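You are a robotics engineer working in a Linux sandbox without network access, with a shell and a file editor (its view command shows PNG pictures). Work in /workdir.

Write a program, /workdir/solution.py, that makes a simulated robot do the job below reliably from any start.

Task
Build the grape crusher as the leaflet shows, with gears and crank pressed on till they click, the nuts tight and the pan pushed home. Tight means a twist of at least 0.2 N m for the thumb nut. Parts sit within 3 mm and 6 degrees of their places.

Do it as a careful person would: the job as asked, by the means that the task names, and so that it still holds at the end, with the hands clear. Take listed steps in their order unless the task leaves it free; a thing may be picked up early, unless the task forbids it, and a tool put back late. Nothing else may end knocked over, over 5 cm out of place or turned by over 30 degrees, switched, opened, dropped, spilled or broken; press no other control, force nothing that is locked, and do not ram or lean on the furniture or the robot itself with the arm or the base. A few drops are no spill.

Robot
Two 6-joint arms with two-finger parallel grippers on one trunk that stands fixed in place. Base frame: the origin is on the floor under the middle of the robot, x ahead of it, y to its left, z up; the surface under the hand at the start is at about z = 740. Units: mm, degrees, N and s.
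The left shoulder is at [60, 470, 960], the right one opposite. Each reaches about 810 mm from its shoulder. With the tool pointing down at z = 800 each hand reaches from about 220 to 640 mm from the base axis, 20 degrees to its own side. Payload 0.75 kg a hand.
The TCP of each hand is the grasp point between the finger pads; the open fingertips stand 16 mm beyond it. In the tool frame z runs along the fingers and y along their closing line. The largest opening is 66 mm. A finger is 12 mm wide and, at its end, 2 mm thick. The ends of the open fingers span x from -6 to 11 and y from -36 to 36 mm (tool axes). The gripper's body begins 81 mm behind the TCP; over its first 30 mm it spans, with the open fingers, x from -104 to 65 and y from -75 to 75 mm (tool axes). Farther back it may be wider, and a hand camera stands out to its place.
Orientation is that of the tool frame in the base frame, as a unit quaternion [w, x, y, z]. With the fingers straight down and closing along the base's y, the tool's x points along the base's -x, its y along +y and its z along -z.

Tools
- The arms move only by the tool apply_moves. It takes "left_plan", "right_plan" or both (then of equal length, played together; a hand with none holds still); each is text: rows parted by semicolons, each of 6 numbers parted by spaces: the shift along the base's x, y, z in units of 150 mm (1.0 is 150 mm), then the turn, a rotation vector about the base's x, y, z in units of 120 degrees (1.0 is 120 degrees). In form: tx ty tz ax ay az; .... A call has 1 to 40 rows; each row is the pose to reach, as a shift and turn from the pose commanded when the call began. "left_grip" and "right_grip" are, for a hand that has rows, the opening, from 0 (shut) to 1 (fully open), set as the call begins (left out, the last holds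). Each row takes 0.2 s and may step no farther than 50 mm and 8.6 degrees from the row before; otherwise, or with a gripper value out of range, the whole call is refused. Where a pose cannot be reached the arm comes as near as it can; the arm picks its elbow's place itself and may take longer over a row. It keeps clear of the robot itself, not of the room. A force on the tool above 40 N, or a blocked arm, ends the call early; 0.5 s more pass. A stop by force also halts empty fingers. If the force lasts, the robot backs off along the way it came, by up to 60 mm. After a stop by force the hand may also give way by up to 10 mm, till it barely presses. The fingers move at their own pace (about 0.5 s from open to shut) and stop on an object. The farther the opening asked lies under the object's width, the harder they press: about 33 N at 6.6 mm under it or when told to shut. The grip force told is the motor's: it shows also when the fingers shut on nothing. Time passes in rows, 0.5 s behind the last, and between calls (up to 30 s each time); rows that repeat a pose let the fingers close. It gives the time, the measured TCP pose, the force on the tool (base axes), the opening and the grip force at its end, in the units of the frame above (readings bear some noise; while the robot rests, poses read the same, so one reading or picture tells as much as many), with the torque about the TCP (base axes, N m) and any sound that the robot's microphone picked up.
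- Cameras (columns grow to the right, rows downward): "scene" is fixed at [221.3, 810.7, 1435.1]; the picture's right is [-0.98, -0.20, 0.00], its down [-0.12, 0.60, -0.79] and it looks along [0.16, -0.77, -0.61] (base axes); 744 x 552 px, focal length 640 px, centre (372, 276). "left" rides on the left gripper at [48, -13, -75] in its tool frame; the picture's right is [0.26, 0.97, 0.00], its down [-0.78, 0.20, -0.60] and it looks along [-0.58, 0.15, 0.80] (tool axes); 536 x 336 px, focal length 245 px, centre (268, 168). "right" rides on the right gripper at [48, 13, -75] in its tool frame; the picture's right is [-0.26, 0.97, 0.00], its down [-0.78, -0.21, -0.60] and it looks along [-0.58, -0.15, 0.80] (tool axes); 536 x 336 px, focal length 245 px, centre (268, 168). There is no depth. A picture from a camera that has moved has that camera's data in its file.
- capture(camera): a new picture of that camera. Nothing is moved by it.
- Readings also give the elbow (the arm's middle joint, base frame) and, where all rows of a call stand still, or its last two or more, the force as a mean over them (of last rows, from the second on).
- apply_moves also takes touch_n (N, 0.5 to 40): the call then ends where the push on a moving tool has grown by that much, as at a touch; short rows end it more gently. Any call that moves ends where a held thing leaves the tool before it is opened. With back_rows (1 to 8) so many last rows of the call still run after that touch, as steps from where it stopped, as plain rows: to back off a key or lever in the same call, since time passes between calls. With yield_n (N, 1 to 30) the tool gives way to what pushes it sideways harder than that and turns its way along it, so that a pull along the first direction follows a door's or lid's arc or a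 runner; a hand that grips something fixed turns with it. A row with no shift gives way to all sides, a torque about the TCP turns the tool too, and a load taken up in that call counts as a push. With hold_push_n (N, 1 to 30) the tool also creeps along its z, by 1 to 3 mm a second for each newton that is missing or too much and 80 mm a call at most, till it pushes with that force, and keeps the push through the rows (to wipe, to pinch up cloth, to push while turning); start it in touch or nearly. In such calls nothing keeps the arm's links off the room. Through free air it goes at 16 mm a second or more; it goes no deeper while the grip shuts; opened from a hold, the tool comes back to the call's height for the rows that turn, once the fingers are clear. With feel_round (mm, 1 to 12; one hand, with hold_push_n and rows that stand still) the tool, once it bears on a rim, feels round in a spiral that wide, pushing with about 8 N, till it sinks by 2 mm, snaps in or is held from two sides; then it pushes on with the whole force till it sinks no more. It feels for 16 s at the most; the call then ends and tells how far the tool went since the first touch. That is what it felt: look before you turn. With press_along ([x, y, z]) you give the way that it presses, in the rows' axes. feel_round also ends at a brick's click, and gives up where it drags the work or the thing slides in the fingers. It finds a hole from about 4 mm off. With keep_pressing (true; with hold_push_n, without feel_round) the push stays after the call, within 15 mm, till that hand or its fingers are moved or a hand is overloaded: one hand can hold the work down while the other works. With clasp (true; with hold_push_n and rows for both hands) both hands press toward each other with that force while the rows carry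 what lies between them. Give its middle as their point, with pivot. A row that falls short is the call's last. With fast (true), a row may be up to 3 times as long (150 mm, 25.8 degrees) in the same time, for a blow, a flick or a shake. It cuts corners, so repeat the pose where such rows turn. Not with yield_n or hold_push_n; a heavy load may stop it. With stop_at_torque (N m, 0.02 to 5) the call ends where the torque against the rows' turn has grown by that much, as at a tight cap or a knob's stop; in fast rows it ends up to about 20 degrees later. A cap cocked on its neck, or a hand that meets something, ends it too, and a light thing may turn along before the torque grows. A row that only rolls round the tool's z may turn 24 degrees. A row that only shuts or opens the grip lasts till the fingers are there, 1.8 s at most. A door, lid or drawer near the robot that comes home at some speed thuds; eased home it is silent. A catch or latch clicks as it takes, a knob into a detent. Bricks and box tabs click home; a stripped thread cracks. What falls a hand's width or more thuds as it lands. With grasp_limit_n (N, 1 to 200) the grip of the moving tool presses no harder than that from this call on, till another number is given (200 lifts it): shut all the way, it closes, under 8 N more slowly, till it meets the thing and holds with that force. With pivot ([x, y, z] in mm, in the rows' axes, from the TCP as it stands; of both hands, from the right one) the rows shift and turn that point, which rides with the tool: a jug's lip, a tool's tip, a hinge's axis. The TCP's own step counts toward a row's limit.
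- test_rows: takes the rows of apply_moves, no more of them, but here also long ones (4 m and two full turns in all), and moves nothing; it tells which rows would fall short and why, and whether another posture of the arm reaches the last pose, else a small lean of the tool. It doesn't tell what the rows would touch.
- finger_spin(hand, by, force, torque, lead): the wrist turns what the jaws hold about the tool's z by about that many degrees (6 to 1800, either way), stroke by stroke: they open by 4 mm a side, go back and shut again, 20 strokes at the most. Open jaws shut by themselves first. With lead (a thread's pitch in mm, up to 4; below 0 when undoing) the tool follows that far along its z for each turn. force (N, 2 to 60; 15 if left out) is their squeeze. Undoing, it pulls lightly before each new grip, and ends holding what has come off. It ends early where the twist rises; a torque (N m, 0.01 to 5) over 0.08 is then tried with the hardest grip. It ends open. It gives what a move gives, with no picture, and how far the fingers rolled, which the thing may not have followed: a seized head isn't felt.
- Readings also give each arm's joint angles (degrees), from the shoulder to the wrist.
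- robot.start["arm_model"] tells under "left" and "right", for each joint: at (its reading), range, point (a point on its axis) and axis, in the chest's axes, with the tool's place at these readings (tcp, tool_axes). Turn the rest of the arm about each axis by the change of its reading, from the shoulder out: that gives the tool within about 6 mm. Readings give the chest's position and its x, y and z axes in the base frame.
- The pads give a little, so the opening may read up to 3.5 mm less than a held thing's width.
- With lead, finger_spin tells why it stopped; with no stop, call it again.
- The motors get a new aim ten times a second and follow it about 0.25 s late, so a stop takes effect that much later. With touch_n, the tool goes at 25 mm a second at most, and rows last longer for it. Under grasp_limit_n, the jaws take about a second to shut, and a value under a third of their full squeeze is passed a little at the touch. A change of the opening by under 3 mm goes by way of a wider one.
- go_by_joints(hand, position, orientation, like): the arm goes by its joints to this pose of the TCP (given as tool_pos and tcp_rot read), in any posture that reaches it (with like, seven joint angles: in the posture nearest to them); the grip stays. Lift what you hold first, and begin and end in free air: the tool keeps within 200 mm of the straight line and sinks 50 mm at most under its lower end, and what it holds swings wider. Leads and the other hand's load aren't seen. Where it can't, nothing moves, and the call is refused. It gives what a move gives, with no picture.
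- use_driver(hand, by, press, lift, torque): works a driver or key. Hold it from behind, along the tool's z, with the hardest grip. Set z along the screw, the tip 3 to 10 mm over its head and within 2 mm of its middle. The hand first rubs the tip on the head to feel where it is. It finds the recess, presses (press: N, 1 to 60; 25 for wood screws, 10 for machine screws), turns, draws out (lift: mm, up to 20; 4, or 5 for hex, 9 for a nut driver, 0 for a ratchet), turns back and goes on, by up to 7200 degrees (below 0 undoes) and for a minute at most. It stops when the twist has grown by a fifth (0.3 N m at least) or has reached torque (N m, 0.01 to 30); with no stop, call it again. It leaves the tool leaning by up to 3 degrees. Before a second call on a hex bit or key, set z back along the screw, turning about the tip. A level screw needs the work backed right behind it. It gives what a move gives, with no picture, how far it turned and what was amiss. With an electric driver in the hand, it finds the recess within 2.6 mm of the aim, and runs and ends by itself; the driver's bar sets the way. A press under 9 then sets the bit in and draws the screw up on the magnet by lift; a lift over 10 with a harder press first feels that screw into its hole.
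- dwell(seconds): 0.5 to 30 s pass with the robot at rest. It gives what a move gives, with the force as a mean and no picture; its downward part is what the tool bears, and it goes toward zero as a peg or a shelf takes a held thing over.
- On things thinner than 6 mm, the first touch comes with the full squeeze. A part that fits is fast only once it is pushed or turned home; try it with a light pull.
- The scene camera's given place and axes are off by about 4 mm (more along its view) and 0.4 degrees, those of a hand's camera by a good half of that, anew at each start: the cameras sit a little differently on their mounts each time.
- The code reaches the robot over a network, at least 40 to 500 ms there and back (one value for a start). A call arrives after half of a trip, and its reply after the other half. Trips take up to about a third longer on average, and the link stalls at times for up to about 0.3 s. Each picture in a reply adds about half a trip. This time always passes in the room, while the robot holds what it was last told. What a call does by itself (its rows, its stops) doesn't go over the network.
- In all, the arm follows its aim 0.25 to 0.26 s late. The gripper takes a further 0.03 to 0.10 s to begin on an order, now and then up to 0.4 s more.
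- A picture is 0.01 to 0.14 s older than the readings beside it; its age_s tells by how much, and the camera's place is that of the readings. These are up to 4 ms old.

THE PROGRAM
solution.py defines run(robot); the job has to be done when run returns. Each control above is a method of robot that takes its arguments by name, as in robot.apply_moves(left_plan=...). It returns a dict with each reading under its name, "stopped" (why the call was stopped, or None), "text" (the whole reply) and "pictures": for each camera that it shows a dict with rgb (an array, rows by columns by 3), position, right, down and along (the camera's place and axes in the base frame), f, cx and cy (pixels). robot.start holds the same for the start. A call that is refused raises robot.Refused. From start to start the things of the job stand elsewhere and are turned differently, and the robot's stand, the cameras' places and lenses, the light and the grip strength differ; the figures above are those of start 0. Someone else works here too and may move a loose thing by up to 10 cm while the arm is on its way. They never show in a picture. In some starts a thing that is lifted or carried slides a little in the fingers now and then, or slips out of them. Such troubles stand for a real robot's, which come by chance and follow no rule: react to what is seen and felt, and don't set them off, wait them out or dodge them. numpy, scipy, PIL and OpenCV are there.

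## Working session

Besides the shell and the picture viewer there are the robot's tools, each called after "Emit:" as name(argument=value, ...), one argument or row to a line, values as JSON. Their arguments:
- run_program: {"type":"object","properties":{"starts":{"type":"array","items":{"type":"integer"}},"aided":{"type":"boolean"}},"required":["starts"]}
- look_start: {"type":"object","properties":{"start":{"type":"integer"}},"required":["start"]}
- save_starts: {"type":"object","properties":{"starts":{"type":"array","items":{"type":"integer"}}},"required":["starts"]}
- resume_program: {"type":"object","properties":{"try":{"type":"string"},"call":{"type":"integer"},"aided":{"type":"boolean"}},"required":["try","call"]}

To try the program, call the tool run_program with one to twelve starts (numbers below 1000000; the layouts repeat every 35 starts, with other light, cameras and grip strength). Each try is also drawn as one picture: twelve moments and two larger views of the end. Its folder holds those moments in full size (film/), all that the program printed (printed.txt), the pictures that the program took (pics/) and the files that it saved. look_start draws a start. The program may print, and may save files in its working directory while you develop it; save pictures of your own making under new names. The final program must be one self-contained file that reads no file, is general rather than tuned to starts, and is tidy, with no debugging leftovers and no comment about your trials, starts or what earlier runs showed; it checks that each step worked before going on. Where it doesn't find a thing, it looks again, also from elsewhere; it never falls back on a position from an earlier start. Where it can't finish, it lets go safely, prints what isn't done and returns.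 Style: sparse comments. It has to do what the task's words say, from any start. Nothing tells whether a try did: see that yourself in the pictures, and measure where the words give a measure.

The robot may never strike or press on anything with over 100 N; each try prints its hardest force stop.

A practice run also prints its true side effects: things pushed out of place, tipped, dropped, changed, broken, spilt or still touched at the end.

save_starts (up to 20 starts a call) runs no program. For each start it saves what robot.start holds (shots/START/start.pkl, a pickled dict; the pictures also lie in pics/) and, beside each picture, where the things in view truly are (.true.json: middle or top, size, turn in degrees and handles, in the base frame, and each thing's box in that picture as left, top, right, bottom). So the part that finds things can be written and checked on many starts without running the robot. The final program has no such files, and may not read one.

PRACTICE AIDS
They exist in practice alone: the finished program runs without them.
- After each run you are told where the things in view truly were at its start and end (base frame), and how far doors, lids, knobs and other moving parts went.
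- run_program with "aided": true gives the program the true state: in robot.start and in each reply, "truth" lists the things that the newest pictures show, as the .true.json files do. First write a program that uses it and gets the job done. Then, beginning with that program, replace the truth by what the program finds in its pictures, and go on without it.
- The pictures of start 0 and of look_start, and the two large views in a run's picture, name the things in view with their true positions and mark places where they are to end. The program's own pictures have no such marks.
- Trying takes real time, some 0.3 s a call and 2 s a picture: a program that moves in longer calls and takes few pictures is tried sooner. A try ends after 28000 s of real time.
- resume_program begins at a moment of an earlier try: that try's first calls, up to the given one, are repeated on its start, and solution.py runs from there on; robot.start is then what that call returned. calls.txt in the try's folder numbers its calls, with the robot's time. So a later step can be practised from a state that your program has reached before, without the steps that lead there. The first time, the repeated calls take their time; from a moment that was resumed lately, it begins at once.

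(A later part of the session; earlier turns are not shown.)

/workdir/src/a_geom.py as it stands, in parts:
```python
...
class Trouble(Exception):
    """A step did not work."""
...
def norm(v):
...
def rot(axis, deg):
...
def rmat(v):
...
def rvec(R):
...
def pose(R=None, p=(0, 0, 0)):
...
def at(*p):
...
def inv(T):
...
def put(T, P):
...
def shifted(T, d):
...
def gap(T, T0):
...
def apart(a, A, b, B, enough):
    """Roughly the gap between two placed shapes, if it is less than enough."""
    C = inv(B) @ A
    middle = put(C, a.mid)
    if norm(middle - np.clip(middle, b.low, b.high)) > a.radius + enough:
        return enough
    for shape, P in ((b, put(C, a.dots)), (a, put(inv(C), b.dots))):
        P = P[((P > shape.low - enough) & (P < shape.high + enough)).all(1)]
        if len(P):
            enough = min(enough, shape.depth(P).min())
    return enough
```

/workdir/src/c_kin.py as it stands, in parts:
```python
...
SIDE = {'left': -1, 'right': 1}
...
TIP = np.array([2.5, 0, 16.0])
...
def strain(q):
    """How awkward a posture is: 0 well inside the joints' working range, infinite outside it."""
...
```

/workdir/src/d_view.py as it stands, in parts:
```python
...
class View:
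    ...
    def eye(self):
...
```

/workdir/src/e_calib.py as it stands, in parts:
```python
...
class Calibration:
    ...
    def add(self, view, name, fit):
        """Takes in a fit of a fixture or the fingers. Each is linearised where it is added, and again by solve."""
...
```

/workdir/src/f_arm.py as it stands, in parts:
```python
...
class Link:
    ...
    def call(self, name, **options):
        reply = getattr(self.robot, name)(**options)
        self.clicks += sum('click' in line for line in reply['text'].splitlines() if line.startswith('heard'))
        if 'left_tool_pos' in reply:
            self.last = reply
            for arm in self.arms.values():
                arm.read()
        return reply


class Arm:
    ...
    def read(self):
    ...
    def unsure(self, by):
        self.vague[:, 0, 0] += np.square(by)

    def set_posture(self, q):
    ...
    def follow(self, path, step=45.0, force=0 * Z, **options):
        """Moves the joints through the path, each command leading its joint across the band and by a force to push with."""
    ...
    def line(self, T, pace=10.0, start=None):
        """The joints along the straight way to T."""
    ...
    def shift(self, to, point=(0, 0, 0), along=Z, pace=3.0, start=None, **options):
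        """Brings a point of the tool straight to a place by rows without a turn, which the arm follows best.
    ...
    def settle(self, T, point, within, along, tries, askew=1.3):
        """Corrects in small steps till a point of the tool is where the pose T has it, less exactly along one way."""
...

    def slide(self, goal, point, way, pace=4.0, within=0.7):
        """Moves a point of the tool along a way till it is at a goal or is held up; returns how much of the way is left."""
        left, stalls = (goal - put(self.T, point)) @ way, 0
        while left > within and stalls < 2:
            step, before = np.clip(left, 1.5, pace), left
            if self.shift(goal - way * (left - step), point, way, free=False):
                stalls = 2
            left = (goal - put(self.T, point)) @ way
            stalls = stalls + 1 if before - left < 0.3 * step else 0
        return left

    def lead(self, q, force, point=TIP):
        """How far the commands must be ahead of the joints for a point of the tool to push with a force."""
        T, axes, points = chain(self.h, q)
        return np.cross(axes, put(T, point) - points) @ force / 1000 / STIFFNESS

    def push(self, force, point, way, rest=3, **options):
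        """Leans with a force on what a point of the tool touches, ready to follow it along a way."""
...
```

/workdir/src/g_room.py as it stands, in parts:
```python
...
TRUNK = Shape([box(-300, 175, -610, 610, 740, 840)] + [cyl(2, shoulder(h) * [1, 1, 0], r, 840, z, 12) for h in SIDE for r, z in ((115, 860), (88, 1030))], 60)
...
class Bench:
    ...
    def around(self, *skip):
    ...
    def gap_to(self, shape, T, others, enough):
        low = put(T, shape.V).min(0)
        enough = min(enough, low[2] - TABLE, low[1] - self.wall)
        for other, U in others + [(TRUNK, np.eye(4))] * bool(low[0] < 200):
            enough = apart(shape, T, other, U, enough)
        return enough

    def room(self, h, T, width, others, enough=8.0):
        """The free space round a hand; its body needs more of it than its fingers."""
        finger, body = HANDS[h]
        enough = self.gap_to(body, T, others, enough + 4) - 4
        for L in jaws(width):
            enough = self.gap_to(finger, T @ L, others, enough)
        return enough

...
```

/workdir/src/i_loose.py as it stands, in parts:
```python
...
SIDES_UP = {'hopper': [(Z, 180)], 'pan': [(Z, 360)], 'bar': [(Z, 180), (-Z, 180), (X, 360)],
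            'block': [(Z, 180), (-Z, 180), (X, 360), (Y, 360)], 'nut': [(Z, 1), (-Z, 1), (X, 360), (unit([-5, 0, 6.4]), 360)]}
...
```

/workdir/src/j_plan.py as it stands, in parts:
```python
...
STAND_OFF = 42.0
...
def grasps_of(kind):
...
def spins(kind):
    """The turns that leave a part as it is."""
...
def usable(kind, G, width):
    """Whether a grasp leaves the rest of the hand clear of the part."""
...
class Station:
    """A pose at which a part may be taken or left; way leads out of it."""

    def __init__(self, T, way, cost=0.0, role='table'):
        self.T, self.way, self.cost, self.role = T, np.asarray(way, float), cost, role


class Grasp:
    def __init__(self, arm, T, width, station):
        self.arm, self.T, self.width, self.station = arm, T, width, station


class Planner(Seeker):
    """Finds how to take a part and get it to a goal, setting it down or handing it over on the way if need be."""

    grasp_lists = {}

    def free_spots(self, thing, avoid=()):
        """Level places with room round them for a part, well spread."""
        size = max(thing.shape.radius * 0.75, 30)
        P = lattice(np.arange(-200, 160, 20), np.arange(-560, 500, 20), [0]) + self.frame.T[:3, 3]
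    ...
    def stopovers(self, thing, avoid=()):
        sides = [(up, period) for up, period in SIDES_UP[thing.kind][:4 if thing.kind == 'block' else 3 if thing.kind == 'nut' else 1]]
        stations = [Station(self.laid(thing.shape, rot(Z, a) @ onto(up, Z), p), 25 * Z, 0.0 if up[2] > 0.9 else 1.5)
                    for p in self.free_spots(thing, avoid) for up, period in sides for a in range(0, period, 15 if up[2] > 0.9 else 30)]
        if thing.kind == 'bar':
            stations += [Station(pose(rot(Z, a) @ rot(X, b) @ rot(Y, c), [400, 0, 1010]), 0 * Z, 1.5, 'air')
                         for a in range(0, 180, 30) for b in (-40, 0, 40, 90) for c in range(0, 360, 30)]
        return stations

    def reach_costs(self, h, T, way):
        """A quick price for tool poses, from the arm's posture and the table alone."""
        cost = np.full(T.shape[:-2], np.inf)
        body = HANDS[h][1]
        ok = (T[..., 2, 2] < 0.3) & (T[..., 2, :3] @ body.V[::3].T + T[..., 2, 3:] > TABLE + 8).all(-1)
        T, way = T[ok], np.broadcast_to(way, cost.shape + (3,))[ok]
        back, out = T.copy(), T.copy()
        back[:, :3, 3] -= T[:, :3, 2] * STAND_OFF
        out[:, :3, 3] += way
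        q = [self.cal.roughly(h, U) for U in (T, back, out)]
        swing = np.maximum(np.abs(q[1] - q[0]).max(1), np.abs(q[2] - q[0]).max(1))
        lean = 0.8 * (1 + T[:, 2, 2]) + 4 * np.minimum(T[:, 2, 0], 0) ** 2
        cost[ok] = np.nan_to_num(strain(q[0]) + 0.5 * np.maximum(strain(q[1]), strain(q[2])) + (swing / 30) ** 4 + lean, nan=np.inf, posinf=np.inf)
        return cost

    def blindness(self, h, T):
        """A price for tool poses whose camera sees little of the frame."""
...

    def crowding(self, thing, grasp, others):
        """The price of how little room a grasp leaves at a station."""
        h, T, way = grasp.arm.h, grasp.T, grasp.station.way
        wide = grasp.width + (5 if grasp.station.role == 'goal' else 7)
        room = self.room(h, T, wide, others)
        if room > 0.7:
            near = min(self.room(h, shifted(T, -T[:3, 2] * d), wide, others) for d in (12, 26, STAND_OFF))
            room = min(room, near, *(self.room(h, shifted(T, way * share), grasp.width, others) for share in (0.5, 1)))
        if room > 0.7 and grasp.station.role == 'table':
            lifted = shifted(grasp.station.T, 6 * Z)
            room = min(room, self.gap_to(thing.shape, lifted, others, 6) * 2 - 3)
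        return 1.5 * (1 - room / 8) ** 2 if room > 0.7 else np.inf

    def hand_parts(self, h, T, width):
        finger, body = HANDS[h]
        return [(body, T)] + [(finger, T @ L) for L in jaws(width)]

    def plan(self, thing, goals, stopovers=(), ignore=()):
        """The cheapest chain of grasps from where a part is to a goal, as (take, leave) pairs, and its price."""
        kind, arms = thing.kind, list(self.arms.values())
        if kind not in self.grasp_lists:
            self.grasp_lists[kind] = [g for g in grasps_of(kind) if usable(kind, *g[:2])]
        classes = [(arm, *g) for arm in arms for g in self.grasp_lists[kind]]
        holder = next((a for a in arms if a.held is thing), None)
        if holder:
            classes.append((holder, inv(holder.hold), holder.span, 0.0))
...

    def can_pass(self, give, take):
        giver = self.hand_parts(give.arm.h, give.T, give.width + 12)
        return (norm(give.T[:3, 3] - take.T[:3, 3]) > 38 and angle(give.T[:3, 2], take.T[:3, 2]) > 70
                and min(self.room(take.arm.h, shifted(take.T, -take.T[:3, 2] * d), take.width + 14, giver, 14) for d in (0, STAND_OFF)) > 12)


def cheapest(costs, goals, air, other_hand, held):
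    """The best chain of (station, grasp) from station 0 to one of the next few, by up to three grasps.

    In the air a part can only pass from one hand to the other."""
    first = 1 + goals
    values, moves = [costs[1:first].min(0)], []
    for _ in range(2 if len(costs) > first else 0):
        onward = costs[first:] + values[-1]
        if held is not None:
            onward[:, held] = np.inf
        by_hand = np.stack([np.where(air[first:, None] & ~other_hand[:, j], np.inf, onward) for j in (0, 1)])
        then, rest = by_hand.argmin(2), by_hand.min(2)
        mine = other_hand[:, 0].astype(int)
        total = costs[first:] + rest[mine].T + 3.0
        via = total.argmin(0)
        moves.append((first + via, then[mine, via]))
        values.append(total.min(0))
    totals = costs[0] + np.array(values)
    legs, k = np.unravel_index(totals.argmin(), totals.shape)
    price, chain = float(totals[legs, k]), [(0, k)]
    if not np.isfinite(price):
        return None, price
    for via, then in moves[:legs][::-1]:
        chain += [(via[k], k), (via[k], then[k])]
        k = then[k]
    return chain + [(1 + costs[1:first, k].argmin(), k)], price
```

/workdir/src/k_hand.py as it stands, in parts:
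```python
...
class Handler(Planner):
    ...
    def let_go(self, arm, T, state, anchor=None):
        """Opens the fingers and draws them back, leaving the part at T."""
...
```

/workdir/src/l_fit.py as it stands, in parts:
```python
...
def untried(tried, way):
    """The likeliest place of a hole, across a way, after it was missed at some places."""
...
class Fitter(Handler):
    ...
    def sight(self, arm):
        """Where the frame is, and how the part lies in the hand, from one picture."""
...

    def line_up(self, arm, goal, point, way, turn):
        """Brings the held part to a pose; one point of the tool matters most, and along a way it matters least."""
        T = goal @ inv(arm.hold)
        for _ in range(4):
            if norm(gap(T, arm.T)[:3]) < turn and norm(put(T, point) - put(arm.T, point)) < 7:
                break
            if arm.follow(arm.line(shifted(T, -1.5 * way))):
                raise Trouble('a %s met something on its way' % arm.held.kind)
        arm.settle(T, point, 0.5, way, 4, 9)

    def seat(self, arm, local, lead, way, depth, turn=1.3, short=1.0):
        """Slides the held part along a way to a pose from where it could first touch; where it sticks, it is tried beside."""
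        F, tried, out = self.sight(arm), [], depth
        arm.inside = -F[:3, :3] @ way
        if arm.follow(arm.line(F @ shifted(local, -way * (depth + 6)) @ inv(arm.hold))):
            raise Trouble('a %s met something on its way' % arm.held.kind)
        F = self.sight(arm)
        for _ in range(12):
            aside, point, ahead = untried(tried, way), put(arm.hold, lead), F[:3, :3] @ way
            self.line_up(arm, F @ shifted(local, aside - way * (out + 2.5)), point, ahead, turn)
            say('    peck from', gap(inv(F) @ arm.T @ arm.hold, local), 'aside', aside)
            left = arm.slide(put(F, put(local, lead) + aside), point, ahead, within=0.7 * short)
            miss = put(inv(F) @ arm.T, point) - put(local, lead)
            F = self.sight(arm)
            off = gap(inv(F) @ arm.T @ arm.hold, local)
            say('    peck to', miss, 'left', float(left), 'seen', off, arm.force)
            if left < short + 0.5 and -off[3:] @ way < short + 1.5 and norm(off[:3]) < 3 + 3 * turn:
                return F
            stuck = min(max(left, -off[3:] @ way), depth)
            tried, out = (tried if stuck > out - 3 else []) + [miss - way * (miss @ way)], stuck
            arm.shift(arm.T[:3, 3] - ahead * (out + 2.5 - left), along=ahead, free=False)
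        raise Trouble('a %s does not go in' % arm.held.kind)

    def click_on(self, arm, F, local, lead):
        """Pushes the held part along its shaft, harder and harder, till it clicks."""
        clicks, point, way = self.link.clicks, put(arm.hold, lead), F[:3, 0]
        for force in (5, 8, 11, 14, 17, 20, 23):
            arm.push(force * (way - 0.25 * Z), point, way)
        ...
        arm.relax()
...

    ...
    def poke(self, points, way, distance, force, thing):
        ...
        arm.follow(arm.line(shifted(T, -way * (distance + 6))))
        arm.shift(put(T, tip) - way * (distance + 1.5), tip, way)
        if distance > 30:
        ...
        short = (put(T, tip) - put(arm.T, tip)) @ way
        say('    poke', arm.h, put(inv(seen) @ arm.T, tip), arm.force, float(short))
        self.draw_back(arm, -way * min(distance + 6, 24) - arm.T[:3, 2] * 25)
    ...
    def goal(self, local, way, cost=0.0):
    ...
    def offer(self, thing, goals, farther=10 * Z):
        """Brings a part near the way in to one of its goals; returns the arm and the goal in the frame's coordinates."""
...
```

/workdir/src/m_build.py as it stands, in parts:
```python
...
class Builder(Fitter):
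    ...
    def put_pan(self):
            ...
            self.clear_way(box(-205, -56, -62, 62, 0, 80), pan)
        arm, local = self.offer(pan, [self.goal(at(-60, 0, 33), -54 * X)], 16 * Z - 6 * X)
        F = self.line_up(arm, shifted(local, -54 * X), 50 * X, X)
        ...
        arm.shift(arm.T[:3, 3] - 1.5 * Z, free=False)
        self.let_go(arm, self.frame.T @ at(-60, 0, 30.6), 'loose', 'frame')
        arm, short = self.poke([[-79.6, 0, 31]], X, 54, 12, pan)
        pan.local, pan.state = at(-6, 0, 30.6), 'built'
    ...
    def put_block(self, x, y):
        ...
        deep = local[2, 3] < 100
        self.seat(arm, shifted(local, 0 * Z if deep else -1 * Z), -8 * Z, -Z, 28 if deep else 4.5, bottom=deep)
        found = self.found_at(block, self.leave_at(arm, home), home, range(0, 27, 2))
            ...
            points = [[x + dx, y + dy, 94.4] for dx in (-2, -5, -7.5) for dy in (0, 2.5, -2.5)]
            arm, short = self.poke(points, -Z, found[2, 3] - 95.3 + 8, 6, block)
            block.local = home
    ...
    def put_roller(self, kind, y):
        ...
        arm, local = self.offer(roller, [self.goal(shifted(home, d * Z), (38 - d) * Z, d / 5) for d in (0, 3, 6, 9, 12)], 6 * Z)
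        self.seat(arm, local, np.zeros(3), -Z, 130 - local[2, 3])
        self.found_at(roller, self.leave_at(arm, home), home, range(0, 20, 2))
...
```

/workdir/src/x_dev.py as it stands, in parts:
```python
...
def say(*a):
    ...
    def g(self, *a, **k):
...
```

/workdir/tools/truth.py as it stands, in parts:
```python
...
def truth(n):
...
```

```bash
cd /workdir; cp -r src old/src_ctx6; python - <<'E'
import re
def sub(f, a, b, n=1):
    s = open(f).read()
    assert a in s, (f, a)
    open(f, 'w').write(s.replace(a, b, n))
def between(f, a, z, b):
    s = open(f).read(); i = s.index(a); j = s.index(z, i) if z else len(s)
    open(f, 'w').write(s[:i] + b + s[j:])
open('tools/ed.py', 'w').write('''def sub(f, a, b, n=1):
    f = '/workdir/src/' + f + '.py'; s = open(f).read()
    assert a in s, (f, a)
    open(f, 'w').write(s.replace(a, b, n))
def between(f, a, z, b):
    f = '/workdir/src/' + f + '.py'; s = open(f).read(); i = s.index(a); j = s.index(z, i) if z else len(s)
    open(f, 'w').write(s[:i] + b + s[j:])
''')
E
python - <<'E'
exec(open('/workdir/tools/ed.py').read())
sub('f_arm', "sum('click' in line for line", "sum('click' in line or 'snap' in line for line")
between('f_arm', "    def slide(", "    def lead(", '''    def slide(self, T, point, way, within=0.7, reach=8.0):
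        """Moves along a way to a pose till the tool is there or is held up; returns how much of the way is left."""
        def left():
            return (put(T, point) - put(self.T, point)) @ way

        self.shift(put(T, point) - way * max(left() - 4.5, 0), point, way, free=False)
        before = np.inf
        while within < left() < before - 1.2:
            before = left()
            if self.follow(self.line(shifted(T, way * min(reach - before, 2.5))), 10, free=False):
                break
        return left()

''')
sub('f_arm', "        self.vague[:, 0, 0] += np.square(by)\n", "        self.vague[:, 0, 0] = np.minimum(self.vague[:, 0, 0] + np.square(by), np.maximum(self.vague[:, 0, 0], max(np.max(by), 0.2) ** 2))\n")
between('l_fit', "    def line_up(", "    def click_on(", '''    def line_up(self, arm, goal, point, way, turn):
        """Brings the held part to a pose; one point of the tool matters most, and along a way it matters least."""
        T = goal @ inv(arm.hold)
        for n in range(4):
            if n and norm(gap(T, arm.T)[:3]) < turn:
                break
            behind = shifted(T, -5 * way)
            if arm.follow(arm.line(behind) + arm.line(shifted(T, -0.7 * way), start=behind), 15):
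                raise Trouble('a %s met something on its way' % arm.held.kind)
        arm.settle(T, point, 0.55, way, 4, 9)

    def seat(self, arm, local, lead, way, depth, turn=1.3, short=1.0):
        """Slides the held part along a way to a pose from where it could first touch; where it sticks, it is tried beside."""
        F, tried, out = self.sight(arm), [], depth
        arm.inside = -F[:3, :3] @ way
        if arm.follow(arm.line(F @ shifted(local, -way * (depth + 6)) @ inv(arm.hold))):
            raise Trouble('a %s met something on its way' % arm.held.kind)
        F = self.sight(arm)
        for _ in range(14):
            aside, point, ahead = untried(tried, way), put(arm.hold, lead), F[:3, :3] @ way
            self.line_up(arm, F @ shifted(local, aside - way * (out + 2.5)), point, ahead, turn)
            say('    peck from', gap(inv(F) @ arm.T @ arm.hold, local), 'aside', aside)
            left = arm.slide(F @ shifted(local, aside) @ inv(arm.hold), point, ahead, 0.7 * short)
            miss = put(inv(F) @ arm.T, point) - put(local, lead)
            F = self.sight(arm)
            off = gap(inv(F) @ arm.T @ arm.hold, local)
            say('    peck to', miss, 'left', float(left), 'seen', off, arm.force)
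            if left < short + 0.5 and -off[3:] @ way < short + 1.5 and norm(off[:3]) < 3 + 3 * turn:
                return F
            stuck = min(max(left, -off[3:] @ way), depth)
            tried, out = (tried if abs(stuck - out) < 3 else []) + [miss - way * (miss @ way)], stuck
            arm.follow(arm.line(shifted(arm.T, -ahead * (out + 3 - left))), 15, free=False)
        raise Trouble('a %s does not go in' % arm.held.kind)

''')
sub('l_fit', "for force in (5, 8, 11, 14, 17, 20, 23):", "for force in (5, 8, 11):")
between('l_fit', "        arm.shift(put(T, tip) - way * (distance + 1.5), tip, way)", "        say('    poke', arm.h", '''        arm.settle(shifted(T, -way * (distance + 3)), tip, 0.8, way, 2)
        if distance > 30:
            arm.follow(arm.line(shifted(T, -way * 8), 5), 10, free=False)
        arm.slide(shifted(T, way * 2), tip, way)
        arm.push(force * way, tip, way)
        short = (put(T, tip) - put(arm.T, tip)) @ way
''')
between('m_build', "        arm, local = self.offer(pan,", "        self.let_go(arm, self.frame.T @ at(-60", '''        arm, local = self.offer(pan, [self.goal(pose(rot(Y, 2), [-60, 0, 33.5]), -54 * X)], 16 * Z - 6 * X)
        self.seat(arm, local, 50 * X, X, 46, short=4)
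        arm.shift(arm.T[:3, 3] - 3 * Z, free=False)
''')
sub('m_build', "X, 54, 12, pan)", "X, 54, 4, pan)")
sub('m_build', "28 if deep else 4.5, bottom=deep)", "28 if deep else 4.5, short=1.5)")
sub('m_build', "+ 8, 6, block)", "+ 8, 4, block)")
sub('m_build', "-Z, 130 - local[2, 3])", "-Z, 130 - local[2, 3], short=2)")

# planner: twisted starts
sub('j_plan', '''    """A pose at which a part may be taken or left; way leads out of it."""

    def __init__(self, T, way, cost=0.0, role='table'):
        self.T, self.way, self.cost, self.role = T, np.asarray(way, float), cost, role
''', '''    """A pose at which a part may be taken or left; way leads out of it. A twisted grasp turns the part as it shuts."""

    def __init__(self, T, way, cost=0.0, role='table', twist=(0, 0, 0)):
        self.T, self.way, self.cost, self.role, self.twist = T, np.asarray(way, float), cost, role, np.asarray(twist, float)

    def tools(self, grasps, spins):
        T = self.T @ spins @ grasps[:, None]
        if self.twist.any():
            tips = T[..., :3, :3] @ TIP + T[..., :3, 3]
            T[..., :3, :3] = rmat(self.twist) @ T[..., :3, :3]
            T[..., :3, 3] = tips - T[..., :3, :3] @ TIP
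        return T
''')
between('j_plan', "class Grasp:", "class Planner", '''class Grasp:
    """The tool's pose at a station, and the pose of the part between its shut fingers."""

    def __init__(self, arm, T, width, station, part):
        self.arm, self.T, self.width, self.station, self.part = arm, T, width, station, part
        self.spare = 5 if station.role == 'goal' else 7 + 0.25 * norm(station.twist)


''')
between('j_plan', "    def crowding(", "    def hand_parts(", '''    def crowding(self, thing, grasp, others):
        """The price of how little room a grasp leaves at a station."""
        h, T, way, wide = grasp.arm.h, grasp.T, grasp.station.way, grasp.width + grasp.spare
        room = self.room(h, T, wide, others)
        if room > 0.7 and grasp.station.twist.any():
            room = min(room, self.room(h, T, wide + 4, [(thing.shape, thing.T)]) + 1, 2 + apart_all(thing.shape, shifted(grasp.part, 3 * Z), others, 6))
        if room > 0.7:
            near = min(self.room(h, shifted(T, -T[:3, 2] * d), wide, others) for d in (12, 26, STAND_OFF))
            room = min(room, near, *(self.room(h, shifted(T, way * share), grasp.width, others) for share in (0.5, 1)))
        if room > 0.7 and grasp.station.role == 'table':
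            room = min(room, self.gap_to(thing.shape, shifted(grasp.part, 6 * Z), others, 6) * 2 - 3)
        return 1.5 * (1 - room / 8) ** 2 if room > 0.7 else np.inf

    def starts(self, thing, twisted):
        """Where a part is, and the twists that a grasp may have against it."""
        twists = [0 * Z]
        if twisted and thing.state == 'loose' and not thing.anchor and thing.kind in ('block', 'bar', 'nut'):
            leans = [thing.T[:3, 1] * a for a in (0, -10, 10, -20, 20)] if thing.kind == 'bar' else [0 * Z]
            twists = [rvec(rot(Z, a) @ rmat(lean)) for a in (0, -12, 12, -24, 24) for lean in leans]
        return [Station(thing.T, thing.way, (norm(t) / 12) ** 2, 'start', t) for t in twists]

''')
between('j_plan', "    def plan(", "    def can_pass(", '''    def plan(self, thing, goals, stopovers=(), twisted=False):
        """The cheapest chain of grasps from where a part is to a goal, as (take, leave) pairs, and its price."""
        kind, arms = thing.kind, list(self.arms.values())
        if kind not in self.grasp_lists:
            self.grasp_lists[kind] = [g for g in grasps_of(kind) if usable(kind, *g[:2])]
        classes = [(arm, *g) for arm in arms for g in self.grasp_lists[kind]]
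        holder = next((a for a in arms if a.held is thing), None)
        if holder:
            classes.append((holder, inv(holder.hold), holder.span, 0.0))
        starts = self.starts(thing, twisted)
        stations, S = starts + list(goals) + list(stopovers), spins(kind)
        G, hands = np.array([c[1] for c in classes]), np.array([c[0].h for c in classes])
        table = np.empty((len(stations), len(classes), len(S)), np.float32)
        for (m, station), h in itertools.product(enumerate(stations), SIDE):
            T = station.tools(G[hands == h], S)
            table[m, hands == h] = self.reach_costs(h, T, station.way) + station.cost / 2
            if station.role == 'goal':
                table[m, hands == h] += self.blindness(h, at(*station.way) @ T)
        table += np.array([c[3] for c in classes])[:, None] / 2
        if holder:
            table[0], table[0, -1] = np.inf, 0
        air = np.array([s.role == 'air' for s in stations])
        others, checked = self.around(thing), {(0, len(classes) - 1, 0)} if holder else set()
        costs, other_hand = table.min(2), hands[:, None] != np.array(list(SIDE))
        for _ in range(4000):
            chain, price = cheapest(costs, len(starts), len(starts) + len(goals), air, other_hand, len(classes) - 1 if holder else None)
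            if not chain:
                break
            steps, sound = [], True
            for m, k in chain:
                n = int(table[m, k].argmin())
                T = stations[m].tools(G[k:k + 1], S[n:n + 1])[0, 0]
                steps.append(Grasp(classes[k][0], T, classes[k][2], stations[m], T @ inv(G[k])))
                if sound and (m, k, n) not in checked:
                    checked.add((m, k, n))
                    extra = self.crowding(thing, steps[-1], others)
                    table[m, k, n] += extra
                    costs[m, k], sound = table[m, k].min(), extra < 0.25
            for i in range(1, len(steps) - 1, 2):
                give, take = steps[i:i + 2]
                if sound and give.station.role == 'air' and not self.can_pass(give, take):
                    costs[chain[i + 1]], sound = np.inf, False
            if sound:
                return list(zip(steps[::2], steps[1::2])), price
        return None, np.inf

    def best_plan(self, thing, goals, avoid=()):
        legs, price = self.plan(thing, goals)
        if price > 5:
            legs, price = self.plan(thing, goals, (), True)
        if price > 7.5:
            legs, price = self.plan(thing, goals, self.stopovers(thing, avoid), True)
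        return legs, price

''')
between('j_plan', "def cheapest(", None, '''def cheapest(costs, starts, first, air, other_hand, held):
    """The best chain of (station, grasp), by up to three grasps. The stations are starts, goals and, from first on, stopovers.

    In the air a part can only pass from one hand to the other."""
    values, moves = [costs[starts:first].min(0)], []
    for _ in range(2 if len(costs) > first else 0):
        onward = costs[first:] + values[-1]
        if held is not None:
            onward[:, held] = np.inf
        by_hand = np.stack([np.where(air[first:, None] & ~other_hand[:, j], np.inf, onward) for j in (0, 1)])
        then, rest = by_hand.argmin(2), by_hand.min(2)
        mine = other_hand[:, 0].astype(int)
        total = costs[first:] + rest[mine].T + 3.0
        via = total.argmin(0)
        moves.append((first + via, then[mine, via]))
        values.append(total.min(0))
    totals = costs[:starts].min(0) + np.array(values)
    legs, k = np.unravel_index(totals.argmin(), totals.shape)
    price, chain = float(totals[legs, k]), [(costs[:starts, k].argmin(), k)]
    if not np.isfinite(price):
        return None, price
    for via, then in moves[:legs][::-1]:
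        chain += [(via[k], k), (via[k], then[k])]
        k = then[k]
    return chain + [(starts + costs[starts:first, k].argmin(), k)], price
''')
sub('j_plan', "        cost[ok] = np.nan_to_num(strain(q[0]) +", "        lean += 2 * np.maximum(1 - (q[0][:, 4] - 10) / 30, 0) ** 2\n        cost[ok] = np.nan_to_num(strain(q[0]) +")
sub('j_plan', "        T, way = T[ok], np.broadcast_to(way, cost.shape + (3,))[ok]\n", "        T = T[ok]\n")
sub('j_plan', "        sides = [(up, period) for up, period in SIDES_UP[thing.kind][:4 if thing.kind == 'block' else 3 if thing.kind == 'nut' else 1]]\n",
    "        sides = SIDES_UP.get(thing.kind, [])[:4 if thing.kind == 'block' else 3 if thing.kind == 'nut' else 1]\n")
sub('a_geom', "    return enough\n\n\n", "XXXX") if False else None
s = open('/workdir/src/a_geom.py').read().rstrip('\n') + '''


def apart_all(shape, T, others, enough):
    for other, U in others:
        enough = apart(shape, T, other, U, enough)
    return enough
'''
open('/workdir/src/a_geom.py', 'w').write(s)
between('g_room', "        for other, U in others + [(TRUNK", "    def room(", "        return apart_all(shape, T, others + [(TRUNK, np.eye(4))] * bool(low[0] < 200), enough)\n\n")
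E
cat tools/truth.py | head -40; ls shots | tr '\n' ' '; ls shots/0 shots/0/pics; cat tools/dev2.py | head -30
```

```text
import json,glob
def truth(n):
    T={}
    for c in ('scene','left','right'):
        for t in json.load(open(f'/workdir/shots/{n}/pics/000_{c}.true.json'))['things']:
            T[(t['name'],tuple(t['centre']))]=t
    return list(T.values())
0 1 10 11 12 13 14 15 16 17 18 19 2 20 21 22 23 24 25 26 27 28 29 3 30 31 32 33 34 4 5 6 7 8 9 shots/0:
pics
start.pkl

shots/0/pics:
000_left.json
000_left.png
000_left.true.json
000_right.json
000_right.png
000_right.true.json
000_scene.json
000_scene.png
000_scene.true.json
import pickle,sys,os,glob,time
sys.path.insert(0,'/workdir/tools')
for _f in sorted(glob.glob('/workdir/src/[a-n]_*.py')): exec(compile(open(_f).read(),_f,'exec'))
from PIL import Image, ImageDraw
from scipy.optimize import least_squares
np.set_printoptions(precision=2,suppress=True,linewidth=170)
def qmat(q): return Rotation.from_quat([q[1],q[2],q[3],q[0]]).as_matrix()
def load(f):
    r=pickle.load(open(f,'rb')); v=View(r); v.rec=r; v.name=f.split('/')[-1][:-4]; v.T0=v.T.copy()
    if r['cam']!='scene':
        h=r['cam']; v.hand=h; v.width=r['read'][h+'_gripper_width']; v.q=np.delete(r['read'][h+'_joint angles'],2)
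        v.read=pose(qmat(r['read'][h+'_tcp_rot']),r['read'][h+'_tool_pos'])
    return v
_s=open('/workdir/tools/dev.py').read()
exec(_s[_s.index('def overlay'):_s.index('def quickmask')]); exec(_s[_s.index('def multifit'):])
def crop_at(v,items,P,half,s):
    u,w=np.rint(v.project(P)).astype(int); return overlay(v,items,s,(u-half,w-half,u+half,w+half),v.w==536)
def shapefit(build,P0,views,T,sched,fixed=(),step=2,pw=.3,doubt=None,slack=(.15,.4),others=(),verbose=True):
    "build(p)->(solids,marks); one pose, per-view slack"
    ks=[k for k in P0 if k not in fixed]; p=dict(P0); T0=T.copy(); K=len(ks); off=np.zeros((len(views),6))
    L=np.linalg.inv(spread(5,5) if doubt is None else doubt); S=np.linalg.inv(spread(*slack))
    for sg in sched:
        so,mk=build(p); sh=Shape(so,step,mk)
        def pts(x):
            q=dict(p); q.update(zip(ks,x)); so,mk=build(q); V=np.vstack(list(so)+[m for m,_ in mk]); return V[sh.a]*(1-sh.t)+V[sh.b]*sh.t
        x0=np.array([p[k] for k in ks],float); dP=np.array([(pts(x0+.01*e)-sh.P)/.01 for e in np.eye(K)]).reshape(K,len(sh.P),3)
        N=K+6+6*len(views); H=np.zeros((N,N)); g=np.zeros(N); rs=[]
        for j,v in enumerate(views):
            U=moved(T,off[j]); s=Sight(v,sh,U,others); b=slice(K+6+6*j,K+12+6*j); H[b,b]+=S; g[b]-=S@off[j]
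            if len(s.i)<5: rs.append(0); continue
```

```bash
cd /workdir; python - <<'E'
import sys; sys.path.insert(0,'tools')
from truth import truth
for n in (7,):
    for t in truth(n): print({k:v for k,v in t.items() if k!='box'})
for n in range(35):
    T=truth(n); print(n, len(T), [(t['name'][-5:], t.get('tilt'), t['size']) for t in T if t.get('tilt')], end='; ')
E
ls runs/*/ck_stock.pkl | tr '\n' ' '
```

```text
{'name': 'mash pan', 'centre': [385.0, 368.0, 770.0], 'size': [89.0, 124.0, 44.0], 'yaw': -47.0, 'tilt': 6, 'foot_top_z': [740.0, 799.0]}
{'name': 'bearing block', 'centre': [464.0, 69.0, 752.0], 'size': [28.0, 18.0, 17.0], 'yaw': 50.0, 'tilt': 44, 'foot_top_z': [740.0, 765.0]}
{'name': 'bearing block', 'centre': [352.0, -88.0, 748.0], 'size': [28.0, 18.0, 17.0], 'yaw': -138.0, 'tilt': 0, 'foot_top_z': [740.0, 757.0]}
{'name': 'bearing block', 'centre': [524.0, 43.0, 748.0], 'size': [28.0, 18.0, 17.0], 'yaw': 139.0, 'tilt': 0, 'foot_top_z': [740.0, 757.0]}
{'name': 'bearing block', 'centre': [306.0, -110.0, 748.0], 'size': [28.0, 18.0, 17.0], 'yaw': -24.0, 'tilt': 0, 'foot_top_z': [740.0, 757.0]}
{'name': 'short shaft roller', 'centre': [454.0, -294.0, 776.0], 'size': [40.0, 40.0, 131.0], 'yaw': -90.0, 'tilt': 90, 'foot_top_z': [753.0, 799.0]}
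{'name': 'long shaft roller', 'centre': [444.0, -364.0, 776.0], 'size': [40.0, 40.0, 151.0], 'yaw': -90.0, 'tilt': 90, 'foot_top_z': [753.0, 799.0]}
{'name': 'clamp bar', 'centre': [495.0, -226.0, 749.0], 'size': [180.0, 14.0, 18.0], 'yaw': -179.0, 'tilt': 0, 'foot_top_z': [740.0, 758.0]}
{'name': 'clamp bar', 'centre': [675.0, -432.0, 749.0], 'size': [180.0, 14.0, 18.0], 'yaw': 95.0, 'tilt': 180, 'foot_top_z': [740.0, 758.0]}
{'name': 'hopper', 'centre': [618.0, 263.0, 776.0], 'size': [180.0, 114.0, 50.0], 'yaw': -67.0, 'tilt': 0, 'foot_top_z': [751.0, 801.0]}
{'name': 'gear', 'centre': [502.0, -430.0, 795.0], 'size': [47.0, 47.0, 11.0], 'yaw': -90.0, 'tilt': 90, 'foot_top_z': [772.0, 819.0]}
{'name': 'gear', 'centre': [503.0, -494.0, 795.0], 'size': [47.0, 47.0, 11.0], 'yaw': -90.0, 'tilt': 90, 'foot_top_z': [772.0, 819.0]}
{'name': 'crank', 'centre': [459.0, 125.0, 798.0], 'size': [31.0, 64.0, 44.0], 'yaw': -84.0, 'tilt': 90, 'foot_top_z': [763.0, 833.0]}
{'name': 'thumb nut', 'centre': [488.0, -532.0, 751.0], 'size': [26.0, 26.0, 16.0], 'yaw': 179.0, 'tilt': 54, 'foot_top_z': [733.0, 770.0]}
{'name': 'thumb nut', 'centre': [367.0, -237.0, 748.0], 'size': [26.0, 26.0, 16.0], 'yaw': -127.0, 'tilt': 0, 'foot_top_z': [740.0, 756.0]}
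{'name': 'thumb nut', 'centre': [584.0, -533.0, 751.0], 'size': [26.0, 26.0, 16.0], 'yaw': 137.0, 'tilt': 51, 'foot_top_z': [733.0, 769.0]}
0 16 [('oller', 90, [40.0, 40.0, 131.0]), ('oller', 90, [40.0, 40.0, 151.0]), ('p bar', 90, [180.0, 14.0, 18.0]), ('opper', 6, [180.0, 114.0, 50.0]), ('gear', 90, [47.0, 47.0, 11.0]), ('gear', 90, [47.0, 47.0, 11.0]), ('crank', 90, [31.0, 64.0, 44.0])]; 1 16 [('block', 90, [28.0, 18.0, 17.0]), ('block', 29, [28.0, 18.0, 17.0]), ('oller', 90, [40.0, 40.0, 131.0]), ('oller', 90, [40.0, 40.0, 151.0]), ('gear', 90, [47.0, 47.0, 11.0]), ('gear', 90, [47.0, 47.0, 11.0]), ('crank', 90, [31.0, 64.0, 44.0])]; 2 16 [('block', 40, [28.0, 18.0, 17.0]), ('oller', 90, [40.0, 40.0, 131.0]), ('oller', 90, [40.0, 40.0, 151.0]), ('p bar', 1, [180.0, 14.0, 18.0]), ('gear', 90, [47.0, 47.0, 11.0]), ('gear', 90, [47.0, 47.0, 11.0]), ('crank', 90, [31.0, 64.0, 44.0])]; 3 16 [('oller', 90, [40.0, 40.0, 131.0]), ('oller', 90, [40.0, 40.0, 151.0]), ('opper', 5, [180.0, 114.0, 50.0]), ('gear', 90, [47.0, 47.0, 11.0]), ('gear', 90, [47.0, 47.0, 11.0]), ('crank', 90, [31.0, 64.0, 44.0])]; 4 16 [('block', 90, [28.0, 18.0, 17.0]), ('oller', 90, [40.0, 40.0, 131.0]), ('oller', 90, [40.0, 40.0, 151.0]), ('opper', 5, [180.0, 114.0, 50.0]), ('gear', 90, [47.0, 47.0, 11.0]), ('gear', 90, [47.0, 47.0, 11.0]), ('crank', 90, [31.0, 64.0, 44.0])]; 5 16 [('oller', 90, [40.0, 40.0, 131.0]), ('oller', 90, [40.0, 40.0, 151.0]), ('p bar', 90, [180.0, 14.0, 18.0]), ('gear', 90, [47.0, 47.0, 11.0]), ('gear', 90, [47.0, 47.0, 11.0]), ('crank', 90, [31.0, 64.0, 44.0])]; 6 16 [('oller', 90, [40.0, 40.0, 131.0]), ('oller', 90, [40.0, 40.0, 151.0]), ('p bar', 1, [180.0, 14.0, 18.0]), ('p bar', 1, [180.0, 14.0, 18.0]), ('opper', 6, [180.0, 114.0, 50.0]), ('gear', 90, [47.0, 47.0, 11.0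]), ('gear', 90, [47.0, 47.0, 11.0]), ('crank', 90, [31.0, 64.0, 44.0]), ('b nut', 90, [26.0, 26.0, 16.0])]; 7 16 [('h pan', 6, [89.0, 124.0, 44.0]), ('block', 44, [28.0, 18.0, 17.0]), ('oller', 90, [40.0, 40.0, 131.0]), ('oller', 90, [40.0, 40.0, 151.0]), ('p bar', 180, [180.0, 14.0, 18.0]), ('gear', 90, [47.0, 47.0, 11.0]), ('gear', 90, [47.0, 47.0, 11.0]), ('crank', 90, [31.0, 64.0, 44.0]), ('b nut', 54, [26.0, 26.0, 16.0]), ('b nut', 51, [26.0, 26.0, 16.0])]; 8 16 [('oller', 90, [40.0, 40.0, 131.0]), ('oller', 90, [40.0, 40.0, 151.0]), ('p bar', 90, [180.0, 14.0, 18.0]), ('gear', 90, [47.0, 47.0, 11.0]), ('gear', 90, [47.0, 47.0, 11.0]), ('crank', 90, [31.0, 64.0, 44.0])]; 9 16 [('oller', 90, [40.0, 40.0, 131.0]), ('oller', 90, [40.0, 40.0, 151.0]), ('gear', 90, [47.0, 47.0, 11.0]), ('gear', 90, [47.0, 47.0, 11.0]), ('crank', 90, [31.0, 64.0, 44.0])]; 10 16 [('h pan', 12, [89.0, 124.0, 44.0]), ('oller', 90, [40.0, 40.0, 131.0]), ('oller', 90, [40.0, 40.0, 151.0]), ('p bar', 11, [180.0, 14.0, 18.0]), ('gear', 90, [47.0, 47.0, 11.0]), ('gear', 90, [47.0, 47.0, 11.0]), ('crank', 90, [31.0, 64.0, 44.0])]; 11 16 [('oller', 90, [40.0, 40.0, 131.0]), ('oller', 90, [40.0, 40.0, 151.0]), ('p bar', 10, [180.0, 14.0, 18.0]), ('gear', 90, [47.0, 47.0, 11.0]), ('gear', 90, [47.0, 47.0, 11.0]), ('crank', 90, [31.0, 64.0, 44.0]), ('b nut', 50, [26.0, 26.0, 16.0])]; 12 16 [('h pan', 6, [89.0, 124.0, 44.0]), ('oller', 90, [40.0, 40.0, 131.0]), ('oller', 90, [40.0, 40.0, 151.0]), ('p bar', 180, [180.0, 14.0, 18.0]), ('gear', 90, [47.0, 47.0, 11.0]), ('gear', 90, [47.0, 47.0, 11.0]), ('crank', 90, [31.0, 64.0, 44.0]), ('b nut', 56, [26.0, 26.0, 16.0])]; 13 16 [('block', 90, [28.0, 18.0, 17.0]), ('oller', 90, [40.0, 40.0, 131.0]), ('oller', 90, [40.0, 40.0, 151.0]), ('gear', 90, [47.0,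 47.0, 11.0]), ('gear', 90, [47.0, 47.0, 11.0]), ('crank', 90, [31.0, 64.0, 44.0]), ('b nut', 90, [26.0, 26.0, 16.0])]; 14 16 [('oller', 90, [40.0, 40.0, 131.0]), ('oller', 90, [40.0, 40.0, 151.0]), ('p bar', 1, [180.0, 14.0, 18.0]), ('opper', 5, [180.0, 114.0, 50.0]), ('gear', 90, [47.0, 47.0, 11.0]), ('gear', 90, [47.0, 47.0, 11.0]), ('crank', 90, [31.0, 64.0, 44.0])]; 15 16 [('block', 34, [28.0, 18.0, 17.0]), ('oller', 90, [40.0, 40.0, 131.0]), ('oller', 90, [40.0, 40.0, 151.0]), ('p bar', 1, [180.0, 14.0, 18.0]), ('gear', 90, [47.0, 47.0, 11.0]), ('gear', 90, [47.0, 47.0, 11.0]), ('crank', 90, [31.0, 64.0, 44.0])]; 16 16 [('h pan', 7, [89.0, 124.0, 44.0]), ('oller', 90, [40.0, 40.0, 131.0]), ('oller', 90, [40.0, 40.0, 151.0]), ('gear', 90, [47.0, 47.0, 11.0]), ('gear', 90, [47.0, 47.0, 11.0]), ('crank', 90, [31.0, 64.0, 44.0])]; 17 16 [('oller', 90, [40.0, 40.0, 131.0]), ('oller', 90, [40.0, 40.0, 151.0]), ('gear', 90, [47.0, 47.0, 11.0]), ('gear', 90, [47.0, 47.0, 11.0]), ('crank', 90, [31.0, 64.0, 44.0])]; 18 16 [('h pan', 7, [89.0, 124.0, 44.0]), ('block', 90, [28.0, 18.0, 17.0]), ('oller', 90, [40.0, 40.0, 131.0]), ('oller', 90, [40.0, 40.0, 151.0]), ('p bar', 3, [180.0, 14.0, 18.0]), ('gear', 90, [47.0, 47.0, 11.0]), ('gear', 90, [47.0, 47.0, 11.0]), ('crank', 90, [31.0, 64.0, 44.0])]; 19 16 [('oller', 90, [40.0, 40.0, 131.0]), ('oller', 90, [40.0, 40.0, 151.0]), ('gear', 90, [47.0, 47.0, 11.0]), ('gear', 90, [47.0, 47.0, 11.0]), ('crank', 90, [31.0, 64.0, 44.0])]; 20 16 [('oller', 90, [40.0, 40.0, 131.0]), ('oller', 90, [40.0, 40.0, 151.0]), ('gear', 90, [47.0, 47.0, 11.0]), ('gear', 90, [47.0, 47.0, 11.0]), ('crank', 90, [31.0, 64.0, 44.0]), ('b nut', 90, [26.0, 26.0, 16.0]), ('b nut', 90, [26.0, 26.0, 16.0])]; 21 16 [('block', 90, [28.0, 18.0, 17.0]), ('oller',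 90, [40.0, 40.0, 131.0]), ('oller', 90, [40.0, 40.0, 151.0]), ('gear', 90, [47.0, 47.0, 11.0]), ('gear', 90, [47.0, 47.0, 11.0]), ('crank', 90, [31.0, 64.0, 44.0])]; 22 16 [('block', 90, [28.0, 18.0, 17.0]), ('oller', 90, [40.0, 40.0, 131.0]), ('oller', 90, [40.0, 40.0, 151.0]), ('p bar', 1, [180.0, 14.0, 18.0]), ('gear', 90, [47.0, 47.0, 11.0]), ('gear', 90, [47.0, 47.0, 11.0]), ('crank', 90, [31.0, 64.0, 44.0])]; 23 16 [('h pan', 17, [89.0, 124.0, 44.0]), ('oller', 90, [40.0, 40.0, 131.0]), ('oller', 90, [40.0, 40.0, 151.0]), ('p bar', 1, [180.0, 14.0, 18.0]), ('p bar', 11, [180.0, 14.0, 18.0]), ('gear', 90, [47.0, 47.0, 11.0]), ('gear', 90, [47.0, 47.0, 11.0]), ('crank', 90, [31.0, 64.0, 44.0])]; 24 16 [('h pan', 10, [89.0, 124.0, 44.0]), ('oller', 90, [40.0, 40.0, 131.0]), ('oller', 90, [40.0, 40.0, 151.0]), ('p bar', 1, [180.0, 14.0, 18.0]), ('gear', 90, [47.0, 47.0, 11.0]), ('gear', 90, [47.0, 47.0, 11.0]), ('crank', 90, [31.0, 64.0, 44.0])]; 25 16 [('oller', 90, [40.0, 40.0, 131.0]), ('oller', 90, [40.0, 40.0, 151.0]), ('gear', 90, [47.0, 47.0, 11.0]), ('gear', 90, [47.0, 47.0, 11.0]), ('crank', 90, [31.0, 64.0, 44.0])]; 26 16 [('h pan', 6, [89.0, 124.0, 44.0]), ('oller', 90, [40.0, 40.0, 131.0]), ('oller', 90, [40.0, 40.0, 151.0]), ('gear', 90, [47.0, 47.0, 11.0]), ('gear', 90, [47.0, 47.0, 11.0]), ('crank', 90, [31.0, 64.0, 44.0])]; 27 16 [('h pan', 8, [89.0, 124.0, 44.0]), ('oller', 90, [40.0, 40.0, 131.0]), ('oller', 90, [40.0, 40.0, 151.0]), ('p bar', 11, [180.0, 14.0, 18.0]), ('gear', 90, [47.0, 47.0, 11.0]), ('gear', 90, [47.0, 47.0, 11.0]), ('crank', 90, [31.0, 64.0, 44.0])]; 28 16 [('oller', 90, [40.0, 40.0, 131.0]), ('oller', 90, [40.0, 40.0, 151.0]), ('p bar', 42, [180.0, 14.0, 18.0]), ('gear', 90, [47.0, 47.0, 11.0]), ('gear', 90, [47.0, 47.0, 11.0]),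 ('crank', 90, [31.0, 64.0, 44.0]), ('b nut', 53, [26.0, 26.0, 16.0])]; 29 16 [('block', 90, [28.0, 18.0, 17.0]), ('oller', 90, [40.0, 40.0, 131.0]), ('oller', 90, [40.0, 40.0, 151.0]), ('p bar', 1, [180.0, 14.0, 18.0]), ('gear', 90, [47.0, 47.0, 11.0]), ('gear', 90, [47.0, 47.0, 11.0]), ('crank', 90, [31.0, 64.0, 44.0])]; 30 16 [('oller', 90, [40.0, 40.0, 131.0]), ('oller', 90, [40.0, 40.0, 151.0]), ('gear', 90, [47.0, 47.0, 11.0]), ('gear', 90, [47.0, 47.0, 11.0]), ('crank', 90, [31.0, 64.0, 44.0])]; 31 16 [('h pan', 12, [89.0, 124.0, 44.0]), ('oller', 90, [40.0, 40.0, 131.0]), ('oller', 90, [40.0, 40.0, 151.0]), ('gear', 90, [47.0, 47.0, 11.0]), ('gear', 90, [47.0, 47.0, 11.0]), ('crank', 90, [31.0, 64.0, 44.0])]; 32 16 [('oller', 90, [40.0, 40.0, 131.0]), ('oller', 90, [40.0, 40.0, 151.0]), ('p bar', 90, [180.0, 14.0, 18.0]), ('gear', 90, [47.0, 47.0, 11.0]), ('gear', 90, [47.0, 47.0, 11.0]), ('crank', 90, [31.0, 64.0, 44.0])]; 33 16 [('block', 35, [28.0, 18.0, 17.0]), ('oller', 90, [40.0, 40.0, 131.0]), ('oller', 90, [40.0, 40.0, 151.0]), ('gear', 90, [47.0, 47.0, 11.0]), ('gear', 90, [47.0, 47.0, 11.0]), ('crank', 90, [31.0, 64.0, 44.0])]; 34 16 [('block', 90, [28.0, 18.0, 17.0]), ('oller', 90, [40.0, 40.0, 131.0]), ('oller', 90, [40.0, 40.0, 151.0]), ('gear', 90, [47.0, 47.0, 11.0]), ('gear', 90, [47.0, 47.0, 11.0]), ('crank', 90, [31.0, 64.0, 44.0])]; runs/019_start0/ck_stock.pkl runs/019_start10/ck_stock.pkl runs/019_start3/ck_stock.pkl runs/019_start9/ck_stock.pkl runs/020_start10/ck_stock.pkl runs/020_start14/ck_stock.pkl runs/020_start16/ck_stock.pkl runs/020_start17/ck_stock.pkl runs/020_start3/ck_stock.pkl runs/020_start9/ck_stock.pkl runs/021_start10/ck_stock.pkl runs/021_start14/ck_stock.pkl runs/021_start16/ck_stock.pkl runs/021_start17/ck_stock.pkl runs/021_start3/ck_stock.pkl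 runs/021_start9/ck_stock.pkl runs/025_start14/ck_stock.pkl runs/025_start3/ck_stock.pkl runs/025_start9/ck_stock.pkl 
```

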